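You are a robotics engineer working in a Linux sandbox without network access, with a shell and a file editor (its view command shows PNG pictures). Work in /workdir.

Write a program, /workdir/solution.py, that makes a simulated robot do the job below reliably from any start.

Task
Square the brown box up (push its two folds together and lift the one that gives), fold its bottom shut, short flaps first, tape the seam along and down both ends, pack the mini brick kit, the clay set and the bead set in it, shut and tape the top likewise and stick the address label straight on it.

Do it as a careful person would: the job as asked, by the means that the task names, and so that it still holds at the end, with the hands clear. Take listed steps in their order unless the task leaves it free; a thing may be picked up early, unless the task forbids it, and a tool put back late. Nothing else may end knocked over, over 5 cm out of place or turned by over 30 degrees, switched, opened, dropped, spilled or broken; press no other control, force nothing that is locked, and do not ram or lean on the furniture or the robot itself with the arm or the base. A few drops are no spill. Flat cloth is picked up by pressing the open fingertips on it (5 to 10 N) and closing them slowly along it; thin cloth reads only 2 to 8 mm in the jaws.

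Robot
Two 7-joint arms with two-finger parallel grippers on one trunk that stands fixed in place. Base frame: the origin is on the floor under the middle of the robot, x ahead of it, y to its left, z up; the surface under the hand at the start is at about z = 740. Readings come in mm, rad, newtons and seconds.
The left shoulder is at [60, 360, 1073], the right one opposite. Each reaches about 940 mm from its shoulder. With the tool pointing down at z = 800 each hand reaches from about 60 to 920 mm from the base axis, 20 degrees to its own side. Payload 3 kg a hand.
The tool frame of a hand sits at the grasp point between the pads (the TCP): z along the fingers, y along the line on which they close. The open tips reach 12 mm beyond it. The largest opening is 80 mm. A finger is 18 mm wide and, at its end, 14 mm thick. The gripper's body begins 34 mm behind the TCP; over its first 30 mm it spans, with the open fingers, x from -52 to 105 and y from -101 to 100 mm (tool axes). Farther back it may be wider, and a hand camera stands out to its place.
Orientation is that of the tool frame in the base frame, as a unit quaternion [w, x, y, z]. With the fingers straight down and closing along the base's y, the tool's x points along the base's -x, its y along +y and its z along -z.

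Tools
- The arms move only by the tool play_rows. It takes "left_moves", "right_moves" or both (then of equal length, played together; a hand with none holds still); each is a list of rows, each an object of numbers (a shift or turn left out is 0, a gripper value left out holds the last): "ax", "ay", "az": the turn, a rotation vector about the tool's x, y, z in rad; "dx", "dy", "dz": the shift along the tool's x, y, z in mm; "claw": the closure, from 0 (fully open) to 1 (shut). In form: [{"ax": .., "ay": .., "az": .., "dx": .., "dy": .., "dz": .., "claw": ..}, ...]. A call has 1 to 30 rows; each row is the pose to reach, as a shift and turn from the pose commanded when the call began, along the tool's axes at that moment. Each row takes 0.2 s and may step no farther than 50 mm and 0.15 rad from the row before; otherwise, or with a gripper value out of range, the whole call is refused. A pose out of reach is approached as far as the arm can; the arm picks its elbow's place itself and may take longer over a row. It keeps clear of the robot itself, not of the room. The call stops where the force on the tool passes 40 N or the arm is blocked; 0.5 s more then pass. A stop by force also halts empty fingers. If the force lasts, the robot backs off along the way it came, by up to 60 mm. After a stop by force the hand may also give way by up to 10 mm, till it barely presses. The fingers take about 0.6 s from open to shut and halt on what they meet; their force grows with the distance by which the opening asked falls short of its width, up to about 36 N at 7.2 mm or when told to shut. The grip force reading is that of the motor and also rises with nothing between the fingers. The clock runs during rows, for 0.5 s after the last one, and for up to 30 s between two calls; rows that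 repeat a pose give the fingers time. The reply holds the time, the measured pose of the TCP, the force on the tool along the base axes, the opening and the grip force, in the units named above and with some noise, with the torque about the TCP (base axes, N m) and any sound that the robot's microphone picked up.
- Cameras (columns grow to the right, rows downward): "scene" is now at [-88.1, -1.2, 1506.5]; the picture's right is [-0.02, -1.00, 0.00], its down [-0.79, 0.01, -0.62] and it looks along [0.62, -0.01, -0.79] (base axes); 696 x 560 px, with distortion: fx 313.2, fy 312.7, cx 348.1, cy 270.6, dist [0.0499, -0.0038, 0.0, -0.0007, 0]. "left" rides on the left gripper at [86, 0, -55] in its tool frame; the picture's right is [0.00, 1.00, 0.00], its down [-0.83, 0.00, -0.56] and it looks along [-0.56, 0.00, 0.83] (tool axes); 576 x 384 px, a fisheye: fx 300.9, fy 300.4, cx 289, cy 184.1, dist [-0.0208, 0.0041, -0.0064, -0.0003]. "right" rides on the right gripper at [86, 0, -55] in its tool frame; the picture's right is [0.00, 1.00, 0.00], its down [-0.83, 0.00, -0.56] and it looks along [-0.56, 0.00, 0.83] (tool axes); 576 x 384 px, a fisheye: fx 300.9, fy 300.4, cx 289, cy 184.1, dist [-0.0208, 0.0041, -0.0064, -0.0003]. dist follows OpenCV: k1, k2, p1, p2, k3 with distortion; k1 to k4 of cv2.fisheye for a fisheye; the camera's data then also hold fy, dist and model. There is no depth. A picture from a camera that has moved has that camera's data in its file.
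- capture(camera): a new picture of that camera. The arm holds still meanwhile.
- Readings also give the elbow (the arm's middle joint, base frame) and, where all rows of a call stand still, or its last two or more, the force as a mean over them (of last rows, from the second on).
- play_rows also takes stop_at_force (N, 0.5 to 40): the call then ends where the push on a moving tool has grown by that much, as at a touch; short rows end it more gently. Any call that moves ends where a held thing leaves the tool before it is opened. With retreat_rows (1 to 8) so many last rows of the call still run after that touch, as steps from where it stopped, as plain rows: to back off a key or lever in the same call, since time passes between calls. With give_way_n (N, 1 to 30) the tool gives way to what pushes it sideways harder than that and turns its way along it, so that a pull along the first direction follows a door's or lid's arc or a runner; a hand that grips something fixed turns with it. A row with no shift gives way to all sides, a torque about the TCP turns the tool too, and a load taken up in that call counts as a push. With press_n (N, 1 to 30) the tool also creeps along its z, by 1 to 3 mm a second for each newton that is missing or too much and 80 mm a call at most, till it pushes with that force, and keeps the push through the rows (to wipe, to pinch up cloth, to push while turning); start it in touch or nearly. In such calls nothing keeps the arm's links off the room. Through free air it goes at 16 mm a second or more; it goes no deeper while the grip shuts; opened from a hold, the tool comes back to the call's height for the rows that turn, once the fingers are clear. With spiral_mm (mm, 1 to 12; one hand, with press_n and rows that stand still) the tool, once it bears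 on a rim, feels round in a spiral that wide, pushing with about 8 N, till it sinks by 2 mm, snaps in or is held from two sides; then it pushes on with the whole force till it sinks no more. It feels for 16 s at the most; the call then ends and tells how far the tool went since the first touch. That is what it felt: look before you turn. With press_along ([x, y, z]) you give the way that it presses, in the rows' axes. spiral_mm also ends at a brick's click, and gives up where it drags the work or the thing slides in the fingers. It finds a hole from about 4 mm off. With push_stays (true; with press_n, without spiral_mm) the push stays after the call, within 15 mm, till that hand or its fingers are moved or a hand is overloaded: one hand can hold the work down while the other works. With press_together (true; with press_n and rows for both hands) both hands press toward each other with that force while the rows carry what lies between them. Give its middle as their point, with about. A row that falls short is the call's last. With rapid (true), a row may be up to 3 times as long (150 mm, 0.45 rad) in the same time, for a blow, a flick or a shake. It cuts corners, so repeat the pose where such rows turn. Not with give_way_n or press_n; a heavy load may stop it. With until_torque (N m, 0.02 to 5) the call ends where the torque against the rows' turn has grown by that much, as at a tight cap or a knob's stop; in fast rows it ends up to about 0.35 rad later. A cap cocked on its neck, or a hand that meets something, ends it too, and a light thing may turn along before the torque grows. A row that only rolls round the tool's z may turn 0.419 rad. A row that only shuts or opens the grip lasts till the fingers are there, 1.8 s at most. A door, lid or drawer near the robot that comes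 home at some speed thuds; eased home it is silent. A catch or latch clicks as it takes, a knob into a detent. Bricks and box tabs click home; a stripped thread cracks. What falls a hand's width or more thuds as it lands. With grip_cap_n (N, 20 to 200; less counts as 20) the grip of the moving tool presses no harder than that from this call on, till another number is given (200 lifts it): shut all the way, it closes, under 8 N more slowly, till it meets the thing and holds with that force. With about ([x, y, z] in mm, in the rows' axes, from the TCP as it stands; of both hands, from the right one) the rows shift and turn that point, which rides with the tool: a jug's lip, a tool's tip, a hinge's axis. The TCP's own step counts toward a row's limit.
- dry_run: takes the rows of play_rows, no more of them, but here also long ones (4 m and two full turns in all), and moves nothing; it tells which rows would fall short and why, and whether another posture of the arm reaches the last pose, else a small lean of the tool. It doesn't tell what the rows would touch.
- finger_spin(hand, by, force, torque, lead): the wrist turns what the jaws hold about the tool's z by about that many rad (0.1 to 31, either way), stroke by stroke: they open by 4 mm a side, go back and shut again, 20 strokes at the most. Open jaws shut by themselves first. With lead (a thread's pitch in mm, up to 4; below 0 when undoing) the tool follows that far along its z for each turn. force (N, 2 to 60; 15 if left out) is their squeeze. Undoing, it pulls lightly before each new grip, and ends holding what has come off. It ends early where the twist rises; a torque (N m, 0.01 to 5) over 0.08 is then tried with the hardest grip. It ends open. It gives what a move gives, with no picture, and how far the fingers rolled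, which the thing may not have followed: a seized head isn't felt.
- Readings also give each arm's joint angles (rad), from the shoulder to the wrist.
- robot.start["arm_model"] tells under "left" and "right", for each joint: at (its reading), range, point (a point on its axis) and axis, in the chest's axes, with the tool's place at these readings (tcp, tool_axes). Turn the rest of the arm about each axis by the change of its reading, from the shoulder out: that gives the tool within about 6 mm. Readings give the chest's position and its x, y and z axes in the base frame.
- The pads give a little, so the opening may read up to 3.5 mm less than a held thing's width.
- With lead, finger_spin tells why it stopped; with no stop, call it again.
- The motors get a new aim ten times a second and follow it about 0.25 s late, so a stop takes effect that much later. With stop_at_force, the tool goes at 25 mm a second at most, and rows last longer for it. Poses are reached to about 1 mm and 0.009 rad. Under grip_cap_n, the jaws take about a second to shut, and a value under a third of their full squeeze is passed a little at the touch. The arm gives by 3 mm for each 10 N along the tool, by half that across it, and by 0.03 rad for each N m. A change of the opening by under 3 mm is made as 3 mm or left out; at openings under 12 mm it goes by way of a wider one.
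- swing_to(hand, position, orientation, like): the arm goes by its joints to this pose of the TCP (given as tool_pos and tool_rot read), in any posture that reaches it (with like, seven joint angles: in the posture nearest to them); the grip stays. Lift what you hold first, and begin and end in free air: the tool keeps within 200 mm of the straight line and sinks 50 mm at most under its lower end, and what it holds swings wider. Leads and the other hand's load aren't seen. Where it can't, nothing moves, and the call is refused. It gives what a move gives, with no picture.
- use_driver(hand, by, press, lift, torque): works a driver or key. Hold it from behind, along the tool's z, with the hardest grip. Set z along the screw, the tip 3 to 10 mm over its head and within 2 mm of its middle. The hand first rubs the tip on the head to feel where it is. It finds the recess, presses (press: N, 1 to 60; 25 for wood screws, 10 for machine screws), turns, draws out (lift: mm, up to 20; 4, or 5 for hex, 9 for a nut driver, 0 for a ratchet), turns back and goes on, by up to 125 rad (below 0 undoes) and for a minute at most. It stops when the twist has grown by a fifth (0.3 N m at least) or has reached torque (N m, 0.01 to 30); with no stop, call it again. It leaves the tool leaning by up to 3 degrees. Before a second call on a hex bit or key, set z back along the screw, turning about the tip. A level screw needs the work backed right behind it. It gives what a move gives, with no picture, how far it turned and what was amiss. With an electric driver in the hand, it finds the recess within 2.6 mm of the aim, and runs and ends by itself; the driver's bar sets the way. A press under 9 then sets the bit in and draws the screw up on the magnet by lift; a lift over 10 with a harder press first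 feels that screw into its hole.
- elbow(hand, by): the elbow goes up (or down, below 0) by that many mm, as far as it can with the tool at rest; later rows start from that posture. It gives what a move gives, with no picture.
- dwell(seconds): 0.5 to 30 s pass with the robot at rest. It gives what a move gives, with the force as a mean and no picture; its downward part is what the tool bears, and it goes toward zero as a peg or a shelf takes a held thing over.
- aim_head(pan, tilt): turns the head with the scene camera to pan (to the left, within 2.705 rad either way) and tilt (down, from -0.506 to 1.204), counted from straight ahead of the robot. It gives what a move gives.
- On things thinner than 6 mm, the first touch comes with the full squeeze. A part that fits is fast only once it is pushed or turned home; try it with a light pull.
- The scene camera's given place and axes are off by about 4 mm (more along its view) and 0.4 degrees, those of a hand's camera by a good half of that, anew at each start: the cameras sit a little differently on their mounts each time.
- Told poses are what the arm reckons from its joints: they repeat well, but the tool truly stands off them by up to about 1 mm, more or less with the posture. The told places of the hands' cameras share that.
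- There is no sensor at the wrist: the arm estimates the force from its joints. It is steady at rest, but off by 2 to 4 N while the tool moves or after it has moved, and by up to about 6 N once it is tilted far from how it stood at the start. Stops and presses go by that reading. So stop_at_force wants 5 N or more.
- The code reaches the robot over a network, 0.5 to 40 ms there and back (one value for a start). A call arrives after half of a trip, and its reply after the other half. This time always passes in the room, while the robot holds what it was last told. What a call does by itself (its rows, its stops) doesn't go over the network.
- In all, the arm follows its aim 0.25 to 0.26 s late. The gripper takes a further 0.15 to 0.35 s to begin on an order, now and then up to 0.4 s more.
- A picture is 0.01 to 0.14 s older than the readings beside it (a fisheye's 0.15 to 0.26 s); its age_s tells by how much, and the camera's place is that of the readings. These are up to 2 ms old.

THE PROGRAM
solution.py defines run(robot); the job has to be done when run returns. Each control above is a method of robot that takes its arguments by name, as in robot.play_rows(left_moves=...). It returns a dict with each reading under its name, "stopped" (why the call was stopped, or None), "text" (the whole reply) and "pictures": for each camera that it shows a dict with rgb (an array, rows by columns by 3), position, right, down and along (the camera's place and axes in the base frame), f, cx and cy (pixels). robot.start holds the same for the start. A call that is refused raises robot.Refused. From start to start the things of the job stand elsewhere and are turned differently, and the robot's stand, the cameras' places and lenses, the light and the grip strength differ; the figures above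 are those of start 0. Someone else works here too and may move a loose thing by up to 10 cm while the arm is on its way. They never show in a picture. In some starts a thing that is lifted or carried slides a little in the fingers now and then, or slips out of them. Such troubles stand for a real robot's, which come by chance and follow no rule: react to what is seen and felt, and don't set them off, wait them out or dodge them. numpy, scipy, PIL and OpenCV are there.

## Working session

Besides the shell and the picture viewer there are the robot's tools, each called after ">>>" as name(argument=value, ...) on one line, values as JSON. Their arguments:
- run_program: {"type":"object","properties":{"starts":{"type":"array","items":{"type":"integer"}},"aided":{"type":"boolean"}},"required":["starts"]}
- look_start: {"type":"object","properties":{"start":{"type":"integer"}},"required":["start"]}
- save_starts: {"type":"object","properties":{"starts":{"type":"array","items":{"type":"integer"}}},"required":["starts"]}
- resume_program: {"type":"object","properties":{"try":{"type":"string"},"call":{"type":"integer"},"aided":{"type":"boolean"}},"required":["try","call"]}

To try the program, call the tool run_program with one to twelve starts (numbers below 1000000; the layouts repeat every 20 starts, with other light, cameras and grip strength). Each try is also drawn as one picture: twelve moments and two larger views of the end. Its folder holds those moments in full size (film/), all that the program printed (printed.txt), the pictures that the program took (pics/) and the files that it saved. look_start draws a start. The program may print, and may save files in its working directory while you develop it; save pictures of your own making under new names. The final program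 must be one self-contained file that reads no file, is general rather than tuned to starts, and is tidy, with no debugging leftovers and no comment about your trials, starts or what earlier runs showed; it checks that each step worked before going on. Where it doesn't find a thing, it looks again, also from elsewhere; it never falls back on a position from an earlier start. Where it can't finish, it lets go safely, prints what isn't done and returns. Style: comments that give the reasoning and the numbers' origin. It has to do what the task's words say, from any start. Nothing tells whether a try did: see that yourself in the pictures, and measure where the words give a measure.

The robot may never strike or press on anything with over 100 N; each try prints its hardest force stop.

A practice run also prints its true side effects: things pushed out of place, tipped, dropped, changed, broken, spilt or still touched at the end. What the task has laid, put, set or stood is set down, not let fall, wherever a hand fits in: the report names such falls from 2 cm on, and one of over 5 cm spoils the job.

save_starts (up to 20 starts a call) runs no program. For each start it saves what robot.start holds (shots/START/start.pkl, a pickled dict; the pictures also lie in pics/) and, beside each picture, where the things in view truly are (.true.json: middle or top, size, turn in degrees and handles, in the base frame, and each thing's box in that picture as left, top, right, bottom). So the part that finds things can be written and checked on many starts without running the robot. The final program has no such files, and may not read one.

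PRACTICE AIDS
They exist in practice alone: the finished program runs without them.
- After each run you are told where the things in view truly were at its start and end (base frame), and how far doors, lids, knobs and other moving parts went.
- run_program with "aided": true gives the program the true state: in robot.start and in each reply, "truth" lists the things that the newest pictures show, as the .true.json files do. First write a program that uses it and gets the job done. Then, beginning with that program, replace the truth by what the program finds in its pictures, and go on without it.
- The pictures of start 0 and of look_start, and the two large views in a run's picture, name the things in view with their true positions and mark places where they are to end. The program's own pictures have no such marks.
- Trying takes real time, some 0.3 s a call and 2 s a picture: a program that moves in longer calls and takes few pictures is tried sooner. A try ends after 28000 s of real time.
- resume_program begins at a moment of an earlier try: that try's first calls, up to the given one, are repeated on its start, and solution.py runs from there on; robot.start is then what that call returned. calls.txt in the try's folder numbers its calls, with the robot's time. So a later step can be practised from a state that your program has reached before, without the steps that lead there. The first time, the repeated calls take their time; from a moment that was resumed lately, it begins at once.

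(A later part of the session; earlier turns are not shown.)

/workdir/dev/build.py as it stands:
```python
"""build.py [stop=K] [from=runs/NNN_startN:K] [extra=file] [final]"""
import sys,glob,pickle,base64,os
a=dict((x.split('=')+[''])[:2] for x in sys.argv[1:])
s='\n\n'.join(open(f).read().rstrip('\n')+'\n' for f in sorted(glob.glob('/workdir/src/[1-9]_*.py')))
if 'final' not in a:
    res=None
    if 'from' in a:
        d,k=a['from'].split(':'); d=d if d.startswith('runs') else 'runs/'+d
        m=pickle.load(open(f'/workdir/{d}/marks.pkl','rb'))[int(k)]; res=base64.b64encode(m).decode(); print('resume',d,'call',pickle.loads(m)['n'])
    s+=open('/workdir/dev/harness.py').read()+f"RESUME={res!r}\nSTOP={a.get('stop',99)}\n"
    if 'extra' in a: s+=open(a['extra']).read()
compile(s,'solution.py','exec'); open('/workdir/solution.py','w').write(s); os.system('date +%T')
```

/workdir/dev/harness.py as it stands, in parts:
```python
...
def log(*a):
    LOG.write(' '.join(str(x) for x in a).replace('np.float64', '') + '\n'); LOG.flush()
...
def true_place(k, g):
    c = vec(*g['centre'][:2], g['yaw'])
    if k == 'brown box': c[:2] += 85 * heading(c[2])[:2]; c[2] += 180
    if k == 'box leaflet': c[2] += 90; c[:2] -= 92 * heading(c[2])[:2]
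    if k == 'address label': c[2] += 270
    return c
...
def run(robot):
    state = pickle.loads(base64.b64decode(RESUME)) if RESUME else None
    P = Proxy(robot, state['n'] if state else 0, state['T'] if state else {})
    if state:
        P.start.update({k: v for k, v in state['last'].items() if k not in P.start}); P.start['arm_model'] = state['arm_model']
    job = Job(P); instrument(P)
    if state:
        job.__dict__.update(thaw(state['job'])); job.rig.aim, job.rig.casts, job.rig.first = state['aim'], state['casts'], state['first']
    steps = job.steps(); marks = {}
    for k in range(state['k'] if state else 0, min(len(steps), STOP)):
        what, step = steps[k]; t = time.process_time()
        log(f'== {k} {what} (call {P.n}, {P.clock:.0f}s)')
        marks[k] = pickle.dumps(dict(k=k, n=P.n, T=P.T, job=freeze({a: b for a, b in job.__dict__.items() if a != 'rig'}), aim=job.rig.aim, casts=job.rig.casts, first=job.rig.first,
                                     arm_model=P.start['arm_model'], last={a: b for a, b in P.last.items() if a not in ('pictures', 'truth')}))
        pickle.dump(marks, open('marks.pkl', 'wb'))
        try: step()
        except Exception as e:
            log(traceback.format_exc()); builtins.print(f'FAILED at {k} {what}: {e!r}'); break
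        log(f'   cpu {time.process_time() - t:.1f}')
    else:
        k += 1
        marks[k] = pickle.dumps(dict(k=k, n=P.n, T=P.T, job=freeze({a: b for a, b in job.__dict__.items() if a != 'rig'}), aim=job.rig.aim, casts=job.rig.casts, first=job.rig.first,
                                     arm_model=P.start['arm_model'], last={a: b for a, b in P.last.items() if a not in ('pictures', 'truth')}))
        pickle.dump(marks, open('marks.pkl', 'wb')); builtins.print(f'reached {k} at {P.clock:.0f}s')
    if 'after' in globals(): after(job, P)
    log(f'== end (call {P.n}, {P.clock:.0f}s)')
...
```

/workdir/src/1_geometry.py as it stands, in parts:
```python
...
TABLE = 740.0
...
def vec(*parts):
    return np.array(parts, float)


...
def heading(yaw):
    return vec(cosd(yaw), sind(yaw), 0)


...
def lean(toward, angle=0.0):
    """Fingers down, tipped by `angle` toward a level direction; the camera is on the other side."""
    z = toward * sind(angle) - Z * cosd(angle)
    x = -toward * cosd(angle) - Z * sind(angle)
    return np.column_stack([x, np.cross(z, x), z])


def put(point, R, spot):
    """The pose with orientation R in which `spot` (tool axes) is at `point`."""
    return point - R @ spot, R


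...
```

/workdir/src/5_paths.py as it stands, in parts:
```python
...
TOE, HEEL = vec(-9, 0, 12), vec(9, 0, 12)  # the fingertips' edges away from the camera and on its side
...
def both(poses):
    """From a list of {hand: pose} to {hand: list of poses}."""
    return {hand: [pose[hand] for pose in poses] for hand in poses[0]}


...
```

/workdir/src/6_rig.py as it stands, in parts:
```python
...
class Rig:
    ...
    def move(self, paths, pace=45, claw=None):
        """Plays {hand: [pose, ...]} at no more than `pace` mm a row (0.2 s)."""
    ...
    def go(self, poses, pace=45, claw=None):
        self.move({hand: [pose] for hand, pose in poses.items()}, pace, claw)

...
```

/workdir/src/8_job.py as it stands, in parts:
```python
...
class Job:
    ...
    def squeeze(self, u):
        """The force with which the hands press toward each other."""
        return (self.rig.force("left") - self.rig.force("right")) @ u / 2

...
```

```bash
cd /workdir; for i in 011 012; do echo == $i; sed -n '/^def run/,$p' runs/${i}_start7/solution.py | cut -c1-220 | head -32; (cat runs/${i}_start7/log.txt 2>/dev/null || cat runs/${i}_start7/printed.txt) | sed 's/  */ /g; s/bbf.*lw/lw/; s/w48.0//g' | cut -c1-150 | head -36 | paste - - ; done 2>&1 | head -90; grep -n "^def " dev/lib.py dev/tools.py | cut -c1-100; grep -v capt runs/021_start0/log.txt | sed -n '28,42p' | cut -c1-150
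```

```text
== 011
def run(robot):
    g=Rig(robot); g.say('start'); U=Y
    RR=lean(U,0)
    g.go('right',V(468,-286,905),RR,step=5); g.say()
    g.go('right',V(468,-287,884),RR,step=5); g.say()
    for i in range(10):
        g.by('right',V(0,0,-2)); 
        if g.force('right')[2]>10: break
    g.say('palm')
    g.path(left=[(g.cmd['left'][0]+V(0,25,30),g.cmd['left'][1]),(V(430,120,1050),lean(-U,0))]); g.say('left away')
    c=V(*g.T['brown box']['centre']); O=V(468,c[1],740); B=lambda u,v,w:O+u*U+v*X+w*Z
    def arc(th,dr=0):
        F=B(-120-(170+dr)*cosd(th)-2,0,3.5+(170+dr)*sind(th)); ph=min(th-90,48)
        d=min(49/cosd(ph)-11*math.tan(rad(ph)),57-43*math.tan(rad(ph)))
        return at(F,lean(U,-ph),V(-9,0,12-d))
    print(arc(90)[0],g.cmd['right'][0]); dr=g.cmd['right'][0][2]-arc(90)[0][2]
    for t in range(95,146,5):
        g.path(right=[arc(t,dr)],step=5); g.say(f'th {t}')
        f=np.linalg.norm(g.force('right')); dr+=np.clip((f-12)*.25,-3,3)
        if g.last['stopped']: break
    g.cap('scene')
    g.by('right',V(0,-30,40),step=5); g.say(); g.by('right',V(0,-100,80),step=10); g.dwell(2); g.say('free'); g.cap('scene')
[0] t=29.2 start | l p[457 -13 768] F[1.1 1.6 0.1]  | r p[ 471 -281 913] F[-1.3 -5. 0.9] w48.2	 box [464.0, -156.0, 752.0] -87.0 5 lw=98 rbf=-0 rtf=-0 rw=98
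[1] t=30.3 | l p[457 -13 769] F[1.2 0.2 0.8]  | r p[ 468 -286 905] F[-0.5 -2. 0.9] 	 box [465.0, -153.0, 742.0] -89.0 0 lw=90 rbf=-0 rtf=-0 rw=90
[2] t=31.8 | l p[456 -12 768] F[0.3 2.2 2.1]  | r p[ 468 -288 885] F[-1.3 -3. 2.5] w48.2	 box [465.0, -151.0, 742.0] -90.0 0 lw=89 rbf=-0 rtf=-0 rw=89
[5] t=34.0 palm | l p[456 -12 768] F[0.2 2. 1.9]  | r p[ 468 -287 882] F[-3.2 -3.3 11. ] 	 box [465.0, -152.0, 742.0] -90.0 0 lw=90 rbf=-0 rtf=-0 rw=90
[6] t=36.0 left away | l p[ 429 118 1051] F[-0.4 -0.5 -0.6]  | r p[ 469 -287 882] F[-1.1 -1.9 9.1] 	 box [465.0, -152.0, 742.0] -90.0 0 lw=90 rbf=-0 rtf=-0 rw=90
[ 468. -283. 876.5] [ 468. -287. 878.]	[7] t=37.4 th 95 | l p[ 429 118 1051] F[-1.4 -1.1 -0.3]  | r p[ 469 -272 881] F[-0.5 -2.7 4.4] 
 box [465.0, -152.0, 742.0] -90.0 0 lw=96 rbf=-0 rtf=-0 rw=96	[8] t=38.6 th 100 | l p[ 430 118 1051] F[-1.8 -0.4 0.8]  | r p[ 468 -260 878] F[ 0.1 -2.2 3.4] 
 box [465.0, -151.0, 742.0] -90.0 0 lw=102 rbf=-0 rtf=-0 rw=102	[9] t=39.8 th 105 | l p[ 430 118 1051] F[-1.7 -0.3 0.8]  | r p[ 469 -247 878] F[ 0.8 -0.2 4.9] 
 box [465.0, -151.0, 742.0] -90.0 0 lw=108 rbf=-0 rtf=-0 rw=108	[10] t=40.9 th 110 | l p[ 429 118 1051] F[-1.8 -0.7 1.3]  | r p[ 469 -235 877] F[-2.2 0. 6.3] 
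 box [465.0, -151.0, 742.0] -90.0 0 lw=113 rbf=-0 rtf=-0 rw=113	[11] t=42.0 th 115 | l p[ 429 118 1051] F[-1.9 -0.7 1.3]  | r p[ 469 -222 876] F[-1.3 0.9 5.6] 
 box [465.0, -151.0, 742.0] -90.0 0 lw=119 rbf=-0 rtf=-0 rw=119	[12] t=43.1 th 120 | l p[ 429 118 1051] F[-1.9 -0.7 1.3]  | r p[ 469 -210 873] F[-0.8 1. 3.9] 
 box [465.0, -152.0, 742.0] -90.0 0 lw=124 rbf=-0 rtf=-0 rw=124	[13] t=44.2 th 125 | l p[ 430 118 1051] F[-2.1 -0.7 0.5]  | r p[ 468 -197 869] F[-1. -3.1 3. ] 
 box [465.0, -153.0, 742.0] -90.0 0 lw=130 rbf=-0 rtf=-0 rw=130	[14] t=45.3 th 130 | l p[ 430 118 1051] F[-2.3 -0.6 -0.5]  | r p[ 469 -184 866] F[-1. -2.9 4. ] 
 box [465.0, -152.0, 742.0] -90.0 0 lw=135 rbf=-0 rtf=-0 rw=135	[15] t=46.4 th 135 | l p[ 429 118 1051] F[-2.4 -0.6 -0.1]  | r p[ 471 -171 867] F[-0.9 -8.8 22.2] 
 box [467.0, -139.0, 742.0] -90.0 0 lw=135 rbf=-0 rtf=-0 rw=135	 # 16 ['stopped in row 4 (right hand): the force on the tool passed its limit at 45 N (the readings are from after the']
[16] t=47.8 th 140 | l p[ 430 119 1051] F[ 0.9 -0.1 0.3]  | r p[ 473 -162 868] F[ 1.3 -1.1 5.6] 	 box [467.0, -134.0, 742.0] -90.0 0 lw=135 rbf=-0 rtf=-0 rw=135
[18] t=50.3 | l p[ 430 118 1051] F[-0.5 -2.6 0.5]  | r p[ 472 -192 907] F[ 0.2 -1. 0.9] 	 box [467.0, -135.0, 742.0] -90.0 0 lw=115 rbf=-0 rtf=-0 rw=115
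[20] t=55.9 free | l p[ 430 118 1051] F[-0.1 -2.3 0.7]  | r p[ 472 -290 989] F[0.5 0.9 0.4] 	 box [467.0, -135.0, 742.0] -90.0 0 lw=86 rbf=-0 rtf=-0 rw=86
== 012
def run(robot):
    g=Rig(robot); G=V(479,-596,769); Rg=turn(Z,10); W=lambda x,y,z:G+Rg@V(x,y,z)
    def say(t): g.say(t); print('      tq',np.array2string(torque(g,'right'),precision=2),g.last['right_finger_force'],g.T.get('red tape gun',{}).get('centre'),g.T.get('red tape gun',{}).get('tilt'),np.array2string(V(*g.
    R=Rg@DOWN
    g.path(right=[(W(-45,-17,120),R,.4)],left=[(V(470,-120,900),lean(-Y,0),0)])
    g.path(right=[(W(-45,-17,0),R,.4)],left=[(V(470,-120,775),lean(-Y,0),0)],step=25); say('down')
    g.grip('right',1); say('grip')
    g.by('right',V(0,0,150),step=15); say('lift'); g.cap('left')
    g.go('left',V(470,-120,763),step=3); 
    for i in range(6):
        if g.force('left')[2]>12: break
        g.by('left',V(0,0,-1.5))
    IH=V(-186.5,-33.5,0); P=lambda x,z,al:gunpose(V(x,-300,z),-X,Z,al,IH)
    g.path(right=[P(570,850,50)]); say('turned'); g.cap('left'); g.cap('scene')
    g.path(right=[P(570,785,50)],step=15); say('near'); f0=g.force('right')
    z=785
    while z>740:
        z-=3; g.path(right=[P(570,z,50)]); 
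        if g.force('right')[2]-f0[2]>7: break
    say(f'pressed {z}'); g.cap('left')
    g.path(right=[P(520,z,50)],step=6); say('50')
    g.path(right=[P(460,z,50)],step=6); say('110'); g.cap('left')
    g.path(right=[P(430,z+40,50)],step=6); say('lifted'); g.cap('left')
    for al in(80,110,130):
        g.path(right=[P(430-(al-50)/10,z+40,al)],step=20); say(f'al {al}'); g.cap('left')
    g.path(right=[P(390,z+60,130)],step=6); say('pull'); g.cap('left'); g.cap('scene')
[2] t=4.6 down | l p[ 470 -120 774] F[-0.5 -1.7 2.3] w80.1 | r p[ 438 -620 769] F[-1. 0. -0.1] 	 box [470.0, -155.0, 742.0] -90.0 0 lw=2
 tq [ 0.03 -0.12 -0.08] 0.1 [479.0, -596.0, 769.0] 0 [-0.34 0.42 -0.21 2.49 0.33 0.25 -1.02]	[3] t=5.9 grip | l p[ 470 -120 775] F[-0.1 -1.6 1.6] w80.1 | r p[ 437 -620 769] F[ 1.2 -0.6 0.7] w22.0
 box [470.0, -155.0, 742.0] -90.0 0 lw=2	 tq [ 0.27 -0.04 0.01] 37.1 [479.0, -596.0, 769.0] 0 [-0.34 0.42 -0.2 2.49 0.33 0.25 -1.02]
[4] t=8.7 lift | l p[ 470 -120 774] F[ 0.2 -1.6 1.4] w80.1 | r p[ 437 -621 919] F[-0.1 -0.9 -3.7] w22.0	 box [470.0, -155.0, 742.0] -90.0 0 lw=2
 tq [-0.02 0.4 0.03] 36.9 [479.0, -597.0, 919.0] 0 [-0.22 -0.01 -0.39 2.52 -0.02 0.63 -0.76]	[11] t=16.3 turned | l p[ 471 -121 763] F[-2.8 1.6 15.2] w79.9 | r p[ 475 -301 1014] F[-0.8 -2.4 -7.3] w22.0
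 box [470.0, -155.0, 742.0] -90.0 0 lw=2	 tq [ 0.36 0.11 -0.55] 37.2 [518.0, -300.0, 991.0] 90 [-0.15 0.15 -0.23 2.44 1.26 1.8 -0.19]
[14] t=17.8 near | l p[ 471 -121 763] F[-2.8 2. 15.5] w79.9 | r p[ 476 -300 950] F[-1.6 -1.5 -7.7] w22.0	 box [470.0, -155.0, 742.0] -90.0 0 lw=2
 tq [ 0.4 0.16 -0.64] 37.1 [518.0, -300.0, 926.0] 90 [-0.15 0.33 -0.22 2.4 1.26 1.78 -0.32]	[22] t=23.5 pressed 761 | l p[ 471 -121 763] F[-2. 1.4 14.8] w79.9 | r p[ 475 -300 927] F[-1. -1. 0.2] w22.0
 box [470.0, -155.0, 742.0] -90.0 0 lw=2	 tq [ 0.16 -0.22 -0.44] 37.3 [518.0, -299.0, 905.0] 90 [-0.13 0.39 -0.24 2.38 1.27 1.78 -0.38]
[24] t=25.8 50 | l p[ 471 -121 763] F[-2. 1.5 15.1] w79.9 | r p[ 426 -300 927] F[ 0.7 -2.5 -2.1] w22.0	 box [470.0, -155.0, 742.0] -90.0 0 lw=2
 tq [ 0.47 -0.52 -0.48] 37.2 [469.0, -300.0, 905.0] 90 [-0.14 0.31 -0.27 2.52 1.22 1.76 -0.45]	[25] t=28.3 110 | l p[ 471 -121 763] F[-1.5 1. 14.4] w79.9 | r p[ 366 -301 927] F[ 0.1 -0.3 -1.7] w22.0
 box [471.0, -155.0, 742.0] -90.0 0 lw=2	 tq [ 0.39 -0.51 -0.44] 37.3 [409.0, -300.0, 905.0] 90 [-0.17 0.23 -0.3 2.67 1.14 1.74 -0.52]
[27] t=30.6 lifted | l p[ 470 -121 763] F[-1.7 1.4 14.8] w79.9 | r p[ 336 -300 965] F[ 0.5 0.1 -10. ] w22.0	 box [471.0, -155.0, 742.0] -90.0 0 lw=2
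 tq [ 0.61 0.2 -0.36] 37.2 [378.0, -300.0, 942.0] 90 [-0.19 0.03 -0.34 2.79 1.07 1.74 -0.42]	[29] t=32.3 al 80 | l p[ 470 -121 763] F[-1. 1.4 14.7] w79.9 | r p[ 427 -299 991] F[-1.7 -1.9 -7.2] w22.0
 box [471.0, -155.0, 742.0] -90.0 0 lw=2	 tq [ 0.29 0.14 -0.62] 36.8 [453.0, -299.0, 950.0] 90 [-0.13 0.12 -0.28 2.57 1.21 1.78 0.24]
[31] t=33.8 al 110 | l p[ 470 -121 763] F[-1.3 1.4 15.1] w79.9 | r p[ 520 -300 965] F[-1.4 0.4 -7.8] w22.0	 box [471.0, -155.0, 742.0] -90.0 0 lw=2
 tq [ 0.31 -0.06 -0.52] 37.0 [521.0, -300.0, 917.0] 90 [-0.1 0.37 -0.24 2.28 1.32 1.8 0.81]	[33] t=35.3 al 130 | l p[ 470 -121 763] F[-0.9 2. 15.2] w79.9 | r p[ 568 -300 922] F[-0.6 -1.2 -6.6] w22.0
 box [471.0, -155.0, 742.0] -90.0 0 lw=2	 tq [ 0.24 -0.12 -0.51] 37.3 [552.0, -300.0, 876.0] 90 [-0.08 0.56 -0.24 2.09 1.38 1.81 1.15]
dev/lib.py:5:def print(*a):
dev/lib.py:10:def V(*a): return np.array(a,float)
dev/lib.py:11:def unit(v):
dev/lib.py:13:def q2R(q): return Rot.from_quat([q[1],q[2],q[3],q[0]]).as_matrix()
dev/lib.py:14:def R2q(R):
dev/lib.py:16:def frame(z,x):
dev/lib.py:18:def turn(axis,deg): return Rot.from_rotvec(unit(axis)*rad(deg)).as_matrix()
dev/lib.py:19:def rotvec(R): return Rot.from_matrix(R).as_rotvec()
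dev/lib.py:22:def lookpose(eye,target,camside):
dev/lib.py:26:def project(pic,P):
dev/lib.py:35:def rays(pic,uv):
dev/lib.py:46:def between(a,b,step,dang):
dev/lib.py:110:def lean(d,t):  # fingers down, leaning t deg toward horizontal direction d, camera b
dev/lib.py:113:def at(P,R,pt=EDGE): return (P-R@pt,R)
dev/lib.py:114:def cosd(a): return math.cos(rad(a))
dev/lib.py:115:def sind(a): return math.sin(rad(a))
dev/lib.py:116:def torque(g,h): return np.array(g.last[h+'_wrist_torque'])
dev/lib.py:117:def gunpose(roller,T,N,al,inhand):
dev/lib.py:120:def boxframe(g):
dev/lib.py:124:def quarter(g,mid,u,dest,dest_u,sign=1,start=-45,beta=42,lift=260,half=123.5,claw=.62
dev/lib.py:146:def joints(g): print('      q',*(np.array2string(V(*g.last[h+'_joint angles']),precis
dev/lib.py:147:def gunpose2(roller,T,N,al,inhand,G):
dev/tools.py:5:def load(f):
dev/tools.py:10:def lastrun(): return sorted(glob.glob('/workdir/runs/*'))[-1]
dev/tools.py:11:def ortho(pic,O,U,W,ur,wr,res=.5,grid=10,gain=1.):
dev/tools.py:26:def tile(ims,cols):
  #21 20s feel L[472 -29 754] F[-1  6  0] w48 R[ 472 -456  754] F[-2 -6  1] w48 box[ 471 -157 742] y-90 w2 b0,-0,0,0 t0,-0,0,0 
  #22 20s feel L[471 -29 754] F[0 8 0] w48 R[ 471 -456  754] F[-1 -7  1] w48 
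  #23 21s feel L[471 -29 754] F[-1  8  0] w48 R[ 471 -456  754] F[ 0 -8  0] w48 
  #24 22s feel L[472 -29 754] F[-2 11  1] w48 R[ 471 -456  754] F[  0 -11   0] w48 
  #25 24s open_up L[472 -24 753] F[-1 12  1] w48 R[ 471 -445  819] F[  0 -12   0] w48 box[ 471 -151 761] y-90 w2 b0,-0,0,0 t0,-0,0,0 
  #26 25s open_up L[472 -24 753] F[-1 13  1] w48 R[ 472 -445  820] F[ -1 -15   0] w48 
  #27 26s open_up L[472 -23 754] F[-2 15  2] w48 R[ 471 -444  820] F[  0 -18   1] w48 box[ 471 -150 761] y-90 w2 b0,-0,0,0 t0,-0,0,0 
  #28 27s open_up L[472 -22 753] F[-2 17  3] w48 R[ 472 -443  820] F[ -1 -21   2] w48 box[ 471 -149 761] y-90 w2 b0,-0,0,0 t0,-0,0,0 
  #29 27s open_up L[472 -21 753] F[-1 19  4] w48 R[ 472 -442  821] F[  0 -24   3] w48 box[ 471 -148 761] y-90 w2 b0,-0,0,0 t0,-0,0,0 
  #30 28s open_up L[472 -20 753] F[-1 23  4] w48 R[ 472 -440  820] F[ -1 -26   4] w48 box[ 471 -147 761] y-90 w2 b0,-0,0,0 t0,-0,0,0 
  #31 29s open_up L[472 -19 753] F[-1 25  4] w48 R[ 471 -440  820] F[  0 -28   5] w48 box[ 471 -146 761] y-90 w2 b0,-0,0,0 t0,-0,0,0 
  #32 30s open_up L[472 -18 753] F[-1 28  4] w48 R[ 472 -438  821] F[  2 -33   4] w48 box[ 471 -145 761] y-90 w2 b0,-0,0,0 t0,-0,0,0 
  #33 30s open_up L[473 -17 753] F[-1 30  5] w48 R[ 471 -437  821] F[  1 -35   3] w48 box[ 471 -144 761] y-90 w2 b0,-0,0,0 t0,-0,0,0 
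  #34 32s open_up L[474 -48 753] F[-1  5  2] w48 R[ 472 -464  851] F[ 0 -4  0] w48 STOP stopped in row 9 (left hand): the force on the tool passed its
Traceback (most recent call last):
```

```bash
cd /workdir; cat > dev/x1.py <<'E'
def after(job,P):
    rig=job.rig
    for lt,lz,rt,rz,h in ((7,3.5,20,10,15),(7,3.0,20,11.5,15),(7,4.5,20,8.5,15),(0,2,0,2,15),(7,3.5,20,10,40),(15,5.5,30,11,15)):
        place=true_place('brown box',P.T['brown box']); u=heading(place[2]); c=vec(place[0],place[1],TABLE)
        def pose(gap,lift,up=0):
            return {'left':put(c+u*(205+gap)+Z*(lz+up),lean(-u,lt),TOE),'right':put(c-u*(205+gap-lift**2/820)+Z*(rz+lift+up),lean(u,rt),TOE)}
        log('--- variant',lt,lz,rt,rz,h)
        try:
            rig.move(both([pose(8,0,20),pose(8,0)]),30); rig.go(pose(-2,0),3); rig.go(pose(-2,h),5)
            for g in (-3,-4,-5,-6,-7):
                rig.go(pose(g,h))
                if P.T['brown box left wall']['now']>4 or job.squeeze(u)>30: break
            log('RESULT',lt,lz,rt,rz,h,'gap',g,'F',round(job.squeeze(u)),'wall',P.T['brown box left wall']['now'])
            rig.go(pose(-2,0),5); rig.go(pose(8,0),5)
        except Stopped as e: log('stopped')
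        rig.go(pose(8,0,20))
E
python dev/build.py from=021_start7:2 stop=2 extra=dev/x1.py; sed -i 's/^    steps = job.steps(); marks = {}$/    steps = job.steps(); marks = {}; k = (state["k"] if state else 0) - 1/' dev/harness.py;  python dev/build.py from=021_start7:2 stop=2 extra=dev/x1.py
```

```text
20:50:17
resume runs/021_start7 call 11
20:50:17
resume runs/021_start7 call 11
```

>>> resume_program(try="runs/021_start7", call=11, aided=true)

```text
start 7: the program ran to its end; ended at 78 s after 66 calls; force stops 1, the hardest at 40 N; side effects: none; picture: runs/022_start7/film.png
truly, at the start (base frame, mm): brown box middle [470.0, -155.0, 742.0], turned -90.0 degrees; mini brick kit middle [314.0, 197.0, 760.0], turned 87.0 degrees; brown box inside top [425.0, -155.0, 828.0], turned -90.0 degrees; clay set middle [426.0, 196.0, 760.0], turned -67.0 degrees; bead set middle [692.0, -53.0, 757.0], turned 8.0 degrees; address label middle [570.0, 120.0, 815.0], turned -90.0 degrees; label feeder middle [596.0, 120.0, 777.0], turned -90.0 degrees; brown box back top flap middle [564.0, -325.0, 752.0], turned to 0.0 degrees (shut 90.0, open 0.0); brown box front top flap middle [564.0, -155.0, 742.0], turned to 0.0 degrees (shut 90.0, open 0.0); brown box left top flap middle [560.0, -120.0, 749.0], turned to 0.0 degrees (shut 90.0, open 0.0); brown box back wall middle [470.0, -325.0, 752.0], turned to 178.0 degrees (shut 90.0, open 0.0); brown box left wall middle [470.0, -120.0, 749.0], turned to 2.0 degrees (shut 90.0, open 0.0); brown box back bottom flap middle [376.0, -325.0, 752.0], turned to 0.0 degrees (shut 90.0, open 0.0); brown box front bottom flap middle [376.0, -155.0, 742.0], turned to 0.0 degrees (shut 90.0, open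 0.0); brown box left bottom flap middle [380.0, -120.0, 749.0], turned to 0.0 degrees (shut 90.0, open 0.0); box leaflet middle [869.0, -260.0, 873.0], turned -90.0 degrees
truly, at the end (base frame, mm): brown box middle [469.0, -179.0, 742.0], turned -90.0 degrees; mini brick kit middle [314.0, 197.0, 760.0], turned 87.0 degrees; brown box inside top [424.0, -179.0, 828.0], turned -90.0 degrees; clay set middle [426.0, 196.0, 760.0], turned -67.0 degrees; bead set middle [692.0, -53.0, 757.0], turned 8.0 degrees; address label middle [570.0, 120.0, 815.0], turned -90.0 degrees; brown box right wall middle [469.0, -384.0, 745.0], turned to 2.0 degrees (shut 90.0, open 0.0); brown box left wall middle [469.0, -144.0, 749.0], turned to 2.0 degrees (shut 90.0, open 0.0); brown box back wall middle [469.0, -349.0, 752.0], turned to 178.0 degrees (shut 90.0, open 0.0); brown box right top flap middle [559.0, -384.0, 745.0], turned to 0.0 degrees (shut 90.0, open 0.0); brown box right bottom flap middle [379.0, -384.0, 745.0], turned to 0.0 degrees (shut 90.0, open 0.0); brown box left bottom flap middle [379.0, -144.0, 749.0], turned to 0.0 degrees (shut 90.0, open 0.0); brown box left top flap middle [559.0, -144.0, 749.0], turned to 0.0 degrees (shut 90.0, open 0.0); red tape gun middle [503.0, -640.0, 769.0], turned 12.0 degrees; brown box back top flap middle [563.0, -349.0, 752.0], turned to 0.0 degrees (shut 90.0, open 0.0); brown box back bottom flap middle [375.0, -349.0, 752.0], turned to 0.0 degrees (shut 90.0, open 0.0)
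truly, parts that move: brown box back top flap turns from 90 (shut) to 0 (open) degrees: 0 at the start, 0 to 0 on the way, 0 at the end; brown box front top flap turns from 90 (shut) to 0 (open) degrees: 0 at the start, 0 to 0 on the way, 0 at the end; brown box left top flap turns from 90 (shut) to 0 (open) degrees: 0 at the start, 0 to 0 on the way, 0 at the end; brown box back wall turns from 90 (shut) to 0 (open) degrees: 178 at the start, 175.5 to 178 on the way, 178 at the end; brown box left wall turns from 90 (shut) to 0 (open) degrees: 2 at the start, 2 to 4.6 on the way, 2 at the end; brown box back bottom flap turns from 90 (shut) to 0 (open) degrees: 0 at the start, 0 to 0 on the way, 0 at the end; brown box front bottom flap turns from 90 (shut) to 0 (open) degrees: 0 at the start, 0 to 0 on the way, 0 at the end; brown box left bottom flap turns from 90 (shut) to 0 (open) degrees: 0 at the start, 0 to 0 on the way, 0 at the end
reached 2 at 13s
```

```bash
cd /workdir; cut -c1-130 runs/022_start7/log.txt | sed 's/ b0.*//; s/w48//g'
```

```text
--- variant 7 3.5 20 10 15
  #12 14s  L[470 -17 755] F[ 0 -1  3]  R[ 474 -468  770] F[-3  1 32]  box[ 470 -155 742] y-90 w2
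  #13 15s  L[469 -27 754] F[0 0 0]  R[ 474 -462  770] F[-3 -9 26]  box[ 470 -157 742] y-90 w2
  #14 17s  L[470 -27 754] F[0 1 1]  R[ 471 -456  776] F[ 0 -5  7]  
  #15 17s  L[470 -28 754] F[-1  1  1]  R[ 472 -456  776] F[ 0 -4  7]  box[ 470 -158 742] y-90 w2
  #16 18s  L[470 -29 755] F[-1  1  2]  R[ 471 -455  776] F[ 0 -5  8]  box[ 470 -159 742] y-90 w2
  #17 19s  L[470 -30 755] F[0 3 2]  R[ 471 -455  776] F[ 0 -6  8]  box[ 470 -160 742] y-90 w2
  #18 19s  L[470 -31 755] F[0 2 2]  R[ 471 -454  776] F[ 0 -5  8]  box[ 470 -161 742] y-90 w2
  #19 20s  L[470 -32 755] F[-1  1  1]  R[ 471 -452  776] F[ 0 -5  8]  box[ 469 -162 742] y-90 w2
RESULT 7 3.5 20 10 15 gap -7 F 3 wall 2.0
  #20 21s  L[470 -26 754] F[-1  0 -1]  R[ 472 -457  770] F[-4  4 30]  
  #21 22s  L[470 -20 754] F[ 0 -1  0]  R[ 473 -464  768] F[-1 -1  1]  STOP stopped in row 2 (right hand): the force on the t
stopped
  #22 23s  L[470 -16 774] F[ 2 -2  1]  R[ 472 -466  780] F[-1  0  6]  
--- variant 7 3.0 20 11.5 15
  #23 24s  L[468 -22 754] F[1 0 2]  R[ 473 -477  770] F[-3 -4 27]  
  #24 26s  L[469 -33 754] F[0 0 1]  R[ 474 -468  770] F[-2 -8 24]  box[ 469 -163 742] y-90 w2
  #25 27s  L[469 -33 754] F[0 0 1]  R[ 471 -464  777] F[ 0 -2  6]  
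  #26 28s  L[469 -34 754] F[0 1 2]  R[ 471 -463  777] F[ 0 -4  4]  box[ 470 -164 742] y-90 w2
  #27 28s  L[468 -34 754] F[ 0 -1  1]  R[ 471 -462  777] F[-1 -4  4]  box[ 470 -165 742] y-90 w2
  #28 29s  L[469 -36 754] F[-1 -1  1]  R[ 470 -461  777] F[-2 -3  4]  box[ 470 -166 742] y-90 w2
  #29 30s  L[469 -37 754] F[-1  0  2]  R[ 470 -460  777] F[-2 -4  4]  box[ 470 -167 742] y-90 w2
  #30 30s  L[468 -38 754] F[ 0 -1  1]  R[ 470 -459  777] F[-2 -3  4]  box[ 470 -168 742] y-90 w2
RESULT 7 3.0 20 11.5 15 gap -7 F 1 wall 2.0
  #31 32s  L[468 -33 754] F[-2 -1  1]  R[ 472 -464  769] F[-3  4 25]  
  #32 33s  L[468 -23 754] F[ 0 -1  2]  R[ 474 -475  769] F[-2  0 25]  
  #33 34s  L[469 -23 774] F[-2 -1  2]  R[ 470 -474  779] F[-1  0  0]  
--- variant 7 4.5 20 8.5 15
  #34 35s  L[470 -29 756] F[-1  0  2]  R[ 471 -479  757] F[-1  0  0]  
  #35 36s  L[470 -38 756] F[-1  3 -1]  R[ 471 -470  756] F[-1 -6  0]  
  #36 38s  L[470 -38 756] F[-1  3 -1]  R[ 471 -470  772] F[-1 -4 -2]  box[ 469 -168 746] y-90 w2
  #37 38s  L[470 -39 756] F[-1  4  1]  R[ 471 -470  772] F[-2 -5 -2]  box[ 469 -168 745] y-90 w2
  #38 39s  L[471 -38 755] F[-2  6  2]  R[ 471 -470  772] F[ 0 -8 -2]  box[ 470 -168 746] y-90 w2
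  #39 40s  L[471 -38 755] F[-1  7  2]  R[ 471 -470  772] F[ 0 -9 -2]  
  #40 40s  L[471 -38 755] F[-1  9  3]  R[ 472 -470  772] F[  0 -10  -2]  box[ 470 -168 745] y-90 w2
  #41 41s  L[471 -39 755] F[-2 12  2]  R[ 472 -470  773] F[ -2 -13  -1]  box[ 470 -168 743] y-90 w5
RESULT 7 4.5 20 8.5 15 gap -7 F 13 wall 4.6
  #42 42s  L[470 -38 755] F[-1  1  2]  R[ 471 -470  758] F[-1 -3  2]  box[ 470 -168 742] y-90 w2
  #43 44s  L[470 -29 756] F[-1  0  2]  R[ 472 -479  757] F[-1  1 -1]  box[ 469 -168 742] y-90 w2
  #44 44s  L[470 -29 776] F[-1  0  2]  R[ 471 -480  776] F[-1  0 -1]  
--- variant 0 2 0 2 15
  #45 46s  L[469 -30 754] F[-1 -2  1]  R[ 470 -476  755] F[-2  0  1]  
  #46 47s  L[469 -39 754] F[1 4 1]  R[ 470 -466  754] F[-1 -5 -1]  box[ 470 -168 742] y-90 w2
  #47 48s  L[469 -39 754] F[1 4 1]  R[ 470 -466  769] F[-1 -2 -1]  box[ 470 -168 746] y-90 w2
  #48 49s  L[469 -40 754] F[1 5 2]  R[ 470 -466  769] F[-1 -5 -1]  
  #49 50s  L[469 -40 754] F[1 8 3]  R[ 470 -466  769] F[-1 -7  0]  
  #50 50s  L[469 -40 754] F[ 1 10  3]  R[ 470 -466  770] F[  0 -11   0]  
  #51 51s  L[470 -40 754] F[-1 13  4]  R[ 470 -466  770] F[  0 -14   1]  
  #52 52s  L[470 -40 754] F[ 0 15  3]  R[ 470 -466  769] F[  0 -16   0]  
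RESULT 0 2 0 2 15 gap -7 F 15 wall 2.0
  #53 53s  L[469 -39 754] F[1 2 0]  R[ 470 -466  754] F[ 0 -5  0]  box[ 470 -167 742] y-90 w2
  #54 54s  L[469 -30 754] F[-2 -1  0]  R[ 470 -475  754] F[1 1 0]  
  #55 55s  L[469 -30 773] F[-1 -1 -1]  R[ 470 -476  774] F[-1 -1  0]  
--- variant 7 3.5 20 10 40
  #56 56s  L[470 -28 754] F[-1 -1  1]  R[ 471 -479  758] F[ 0 -1 -1]  
  #57 58s  L[470 -37 755] F[0 2 2]  R[ 472 -469  758] F[ 0 -3 -1]  
  #58 60s  L[470 -38 755] F[0 0 0]  R[ 471 -467  798] F[-2 -1 -2]  box[ 469 -168 742] y-90 w2
  #59 60s  L[470 -39 755] F[0 0 0]  R[ 472 -467  798] F[-2 -1 -2]  box[ 469 -169 742] y-90 w2
  #60 61s  L[470 -40 755] F[-1  0  0]  R[ 471 -465  798] F[-2  0 -1]  box[ 469 -170 742] y-90 w2
  #61 62s  L[470 -41 755] F[-1 -1  1]  R[ 472 -464  798] F[-1 -1 -1]  box[ 470 -171 742] y-90 w2
  #62 63s  L[470 -42 755] F[-1  0  2]  R[ 472 -463  798] F[ 0 -2 -2]  box[ 469 -172 742] y-90 w2
  #63 63s  L[470 -43 755] F[-1  0  2]  R[ 471 -462  798] F[ 0 -1  0]  box[ 469 -173 742] y-90 w2
RESULT 7 3.5 20 10 40 gap -7 F 1 wall 2.0
  #64 66s  L[470 -37 755] F[ 0 -3  0]  R[ 471 -469  759] F[-2 -2  0]  box[ 469 -173 745] y-90 w2
  #65 66s  L[470 -28 754] F[ 0 -1  1]  R[ 471 -478  758] F[-2  0  1]  box[ 469 -173 742] y-90 w2
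  #66 67s  L[470 -28 774] F[ 1 -1  0]  R[ 471 -479  778] F[-2 -2 -1]  
--- variant 15 5.5 30 11 15
  #67 69s  L[469 -32 755] F[1 0 1]  R[ 470 -486  756] F[-2 -1 -1]  
  #68 70s  L[469 -42 755] F[1 2 0]  R[ 470 -476  757] F[ 0 -3 -1]  
  #69 72s  L[469 -42 755] F[1 0 1]  R[ 470 -475  772] F[-1 -1 -2]  box[ 469 -174 742] y-90 w2
  #70 72s  L[469 -43 755] F[0 1 0]  R[ 470 -474  772] F[-1 -1 -3]  box[ 469 -175 742] y-90 w2
  #71 73s  L[469 -44 755] F[-1  1  0]  R[ 470 -473  772] F[-2 -1 -1]  box[ 469 -176 742] y-90 w2
  #72 74s  L[469 -46 755] F[-2  0 -1]  R[ 469 -472  772] F[-2  0 -1]  box[ 469 -177 742] y-90 w2
  #73 74s  L[469 -47 755] F[0 1 0]  R[ 470 -471  772] F[ 0 -2 -1]  box[ 469 -178 742] y-90 w2
  #74 75s  L[469 -47 755] F[1 1 0]  R[ 470 -470  772] F[-1 -2 -2]  box[ 469 -179 742] y-90 w2
RESULT 15 5.5 30 11 15 gap -7 F 2 wall 2.0
  #75 76s  L[469 -43 755] F[0 1 0]  R[ 470 -476  757] F[ 0 -2  1]  box[ 469 -179 746] y-90 w2
  #76 77s  L[469 -33 755] F[ 2 -2  0]  R[ 470 -486  757] F[-1 -1 -1]  box[ 469 -179 742] y-90 w2
  #77 78s  L[469 -32 774] F[0 0 0]  R[ 469 -486  776] F[-1 -1 -1]  
== end (call 77, 78s)
```

```bash
cd /workdir; cat > dev/x1.py <<'E'
def after(job,P):
    rig=job.rig
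    for lt,lz,rt,rz,h in ((8,3.3,-10,3,15),(8,4.5,-10,3,15),(8,3.3,0,2,15),(8,3.3,3,8,15),(8,3.3,-10,3,35),(0,2,-10,3,15),(12,4.5,-15,4,15)):
        place=true_place('brown box',P.T['brown box']); u=heading(place[2]); c=vec(place[0],place[1],TABLE)
        def pose(gap,lift,up=0):
            return {'left':put(c+u*(205+gap)+Z*(lz+up),lean(-u,lt),TOE),'right':put(c-u*(205+gap-lift**2/820-(13.5-rz)*min(0,math.tan(math.radians(rt))))+Z*(rz+lift+up),lean(u,rt),TOE)}
        log('--- variant',lt,lz,rt,rz,h)
        try:
            rig.move(both([pose(8,0,20),pose(6,0)]),30); rig.go(pose(-4,0),4); rig.go(pose(-4,h),6)
            for g in (-5.5,-7,-8.5,-10,-11.5):
                if P.T['brown box left wall']['now']>3.5 or job.squeeze(u)>28: break
                F=job.squeeze(u); rig.go(pose(g,h))
            log('RESULT',lt,lz,rt,rz,h,'gap',g,'F',round(F),round(job.squeeze(u)),'wall',P.T['brown box left wall']['now'])
            rig.move(both([pose(-2,0),pose(8,0)]),6)
        except Stopped as e: log('stopped')
        rig.go(pose(8,0,20))
E
python dev/build.py from=021_start7:2 stop=2 extra=dev/x1.py
```

```text
20:54:27
resume runs/021_start7 call 11
```

>>> resume_program(try="runs/021_start7", call=11, aided=true)

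```text
start 7: the program ran to its end; ended at 66 s after 52 calls; force stops 0; side effects: none; picture: runs/023_start7/film.png
truly, at the start (base frame, mm): brown box middle [470.0, -155.0, 742.0], turned -90.0 degrees; mini brick kit middle [314.0, 197.0, 760.0], turned 87.0 degrees; brown box inside top [425.0, -155.0, 828.0], turned -90.0 degrees; clay set middle [426.0, 196.0, 760.0], turned -67.0 degrees; bead set middle [692.0, -53.0, 757.0], turned 8.0 degrees; address label middle [570.0, 120.0, 815.0], turned -90.0 degrees; label feeder middle [596.0, 120.0, 777.0], turned -90.0 degrees; brown box back top flap middle [564.0, -325.0, 752.0], turned to 0.0 degrees (shut 90.0, open 0.0); brown box front top flap middle [564.0, -155.0, 742.0], turned to 0.0 degrees (shut 90.0, open 0.0); brown box left top flap middle [560.0, -120.0, 749.0], turned to 0.0 degrees (shut 90.0, open 0.0); brown box back wall middle [470.0, -325.0, 752.0], turned to 178.0 degrees (shut 90.0, open 0.0); brown box left wall middle [470.0, -120.0, 749.0], turned to 2.0 degrees (shut 90.0, open 0.0); brown box back bottom flap middle [376.0, -325.0, 752.0], turned to 0.0 degrees (shut 90.0, open 0.0); brown box front bottom flap middle [376.0, -155.0, 742.0], turned to 0.0 degrees (shut 90.0, open 0.0); brown box left bottom flap middle [380.0, -120.0, 749.0], turned to 0.0 degrees (shut 90.0, open 0.0); box leaflet middle [869.0, -260.0, 873.0], turned -90.0 degrees
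truly, at the end (base frame, mm): brown box middle [469.0, -156.0, 742.0], turned -90.0 degrees; mini brick kit middle [314.0, 197.0, 760.0], turned 87.0 degrees; brown box inside top [424.0, -156.0, 828.0], turned -90.0 degrees; clay set middle [426.0, 196.0, 760.0], turned -67.0 degrees; bead set middle [692.0, -53.0, 757.0], turned 8.0 degrees; address label middle [570.0, 120.0, 815.0], turned -90.0 degrees; brown box right wall middle [470.0, -361.0, 745.0], turned to 2.0 degrees (shut 90.0, open 0.0); brown box left wall middle [469.0, -120.0, 749.0], turned to 2.0 degrees (shut 90.0, open 0.0); red tape gun middle [479.0, -596.0, 769.0], turned 10.0 degrees; brown box back wall middle [470.0, -325.0, 752.0], turned to 178.0 degrees (shut 90.0, open 0.0); brown box right bottom flap middle [380.0, -361.0, 745.0], turned to -0.0 degrees (shut 90.0, open 0.0); brown box right top flap middle [560.0, -360.0, 745.0], turned to -0.0 degrees (shut 90.0, open 0.0); brown box left top flap middle [559.0, -120.0, 749.0], turned to 0.0 degrees (shut 90.0, open 0.0); brown box left bottom flap middle [379.0, -121.0, 749.0], turned to 0.0 degrees (shut 90.0, open 0.0); brown box back bottom flap middle [376.0, -326.0, 752.0], turned to 0.0 degrees (shut 90.0, open 0.0); brown box back top flap middle [563.0, -325.0, 752.0], turned to 0.0 degrees (shut 90.0, open 0.0)
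truly, parts that move: brown box back top flap turns from 90 (shut) to 0 (open) degrees: 0 at the start, 0 to 0 on the way, 0 at the end; brown box front top flap turns from 90 (shut) to 0 (open) degrees: 0 at the start, 0 to 0 on the way, 0 at the end; brown box left top flap turns from 90 (shut) to 0 (open) degrees: 0 at the start, 0 to 0 on the way, 0 at the end; brown box back wall turns from 90 (shut) to 0 (open) degrees: 178 at the start, 165.9 to 178 on the way, 178 at the end; brown box left wall turns from 90 (shut) to 0 (open) degrees: 2 at the start, 2 to 14.1 on the way, 2 at the end; brown box back bottom flap turns from 90 (shut) to 0 (open) degrees: 0 at the start, 0 to 0 on the way, 0 at the end; brown box front bottom flap turns from 90 (shut) to 0 (open) degrees: 0 at the start, 0 to 0 on the way, 0 at the end; brown box left bottom flap turns from 90 (shut) to 0 (open) degrees: 0 at the start, 0 to 0 on the way, 0 at the end
reached 2 at 13s
```

```bash
cd /workdir; grep -E "RESULT|stopped" runs/023_start7/log.txt;  cut -c1-130 runs/023_start7/log.txt | sed 's/ b0.*//; s/w48//g' | head -20
```

```text
RESULT 8 3.3 -10 3 15 gap -8.5 F 13 16 wall 7.3
RESULT 8 4.5 -10 3 15 gap -11.5 F 22 24 wall 7.3
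RESULT 8 3.3 0 2 15 gap -8.5 F 14 18 wall 5.9
RESULT 8 3.3 3 8 15 gap -7 F 9 11 wall 7.3
RESULT 8 3.3 -10 3 35 gap -8.5 F 13 12 wall 14.1
RESULT 0 2 -10 3 15 gap -8.5 F 12 16 wall 3.9
RESULT 12 4.5 -15 4 15 gap -11.5 F 19 22 wall 7.2
--- variant 8 3.3 -10 3 15
  #12 14s  L[470 -19 754] F[1 0 4]  R[ 470 -459  756] F[-1  0  2]  box[ 470 -155 742] y-90 w2
  #13 15s  L[470 -25 753] F[0 7 3]  R[ 469 -453  756] F[-1 -9  1]  
  #14 16s  L[470 -25 753] F[1 8 4]  R[ 470 -452  772] F[ -1 -10   1]  box[ 470 -155 746] y-90 w2
  #15 17s  L[471 -26 753] F[ 0 12  6]  R[ 470 -452  772] F[  0 -13   1]  
  #16 18s  L[471 -26 753] F[-1 15  6]  R[ 470 -452  772] F[  0 -16   0]  box[ 470 -155 742] y-90 w7
RESULT 8 3.3 -10 3 15 gap -8.5 F 13 16 wall 7.3
  #17 19s  L[470 -17 754] F[ 0 -1  2]  R[ 470 -461  756] F[-2  1  0]  box[ 469 -155 742] y-90 w2
  #18 20s  L[469 -17 774] F[0 1 0]  R[ 469 -462  776] F[-1 -2  0]  
--- variant 8 4.5 -10 3 15
  #19 21s  L[469 -18 756] F[0 0 2]  R[ 468 -460  756] F[-1 -1  1]  
  #20 22s  L[469 -25 755] F[-2  8  3]  R[ 468 -453  757] F[ -1 -10   1]  
  #21 23s  L[469 -25 754] F[-2  7  2]  R[ 468 -452  772] F[ -1 -10   0]  box[ 470 -155 746] y-90 w2
  #22 24s  L[469 -25 754] F[-2 12  4]  R[ 468 -452  772] F[ -1 -13   0]  
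  #23 24s  L[469 -25 754] F[-2 15  4]  R[ 468 -452  772] F[ -1 -19   0]  
  #24 25s  L[470 -26 754] F[-4 21  6]  R[ 468 -452  772] F[  0 -22   0]  
  #25 26s  L[470 -26 754] F[-4 23  7]  R[ 468 -451  773] F[  0 -25   1]  box[ 470 -155 742] y-90 w7
RESULT 8 4.5 -10 3 15 gap -11.5 F 22 24 wall 7.3
  #26 27s  L[469 -17 755] F[-1  1  0]  R[ 469 -462  756] F[-1  0  0]  box[ 469 -155 742] y-90 w2
  #27 28s  L[469 -17 775] F[-1 -3  1]  R[ 468 -461  777] F[0 0 0]  
```

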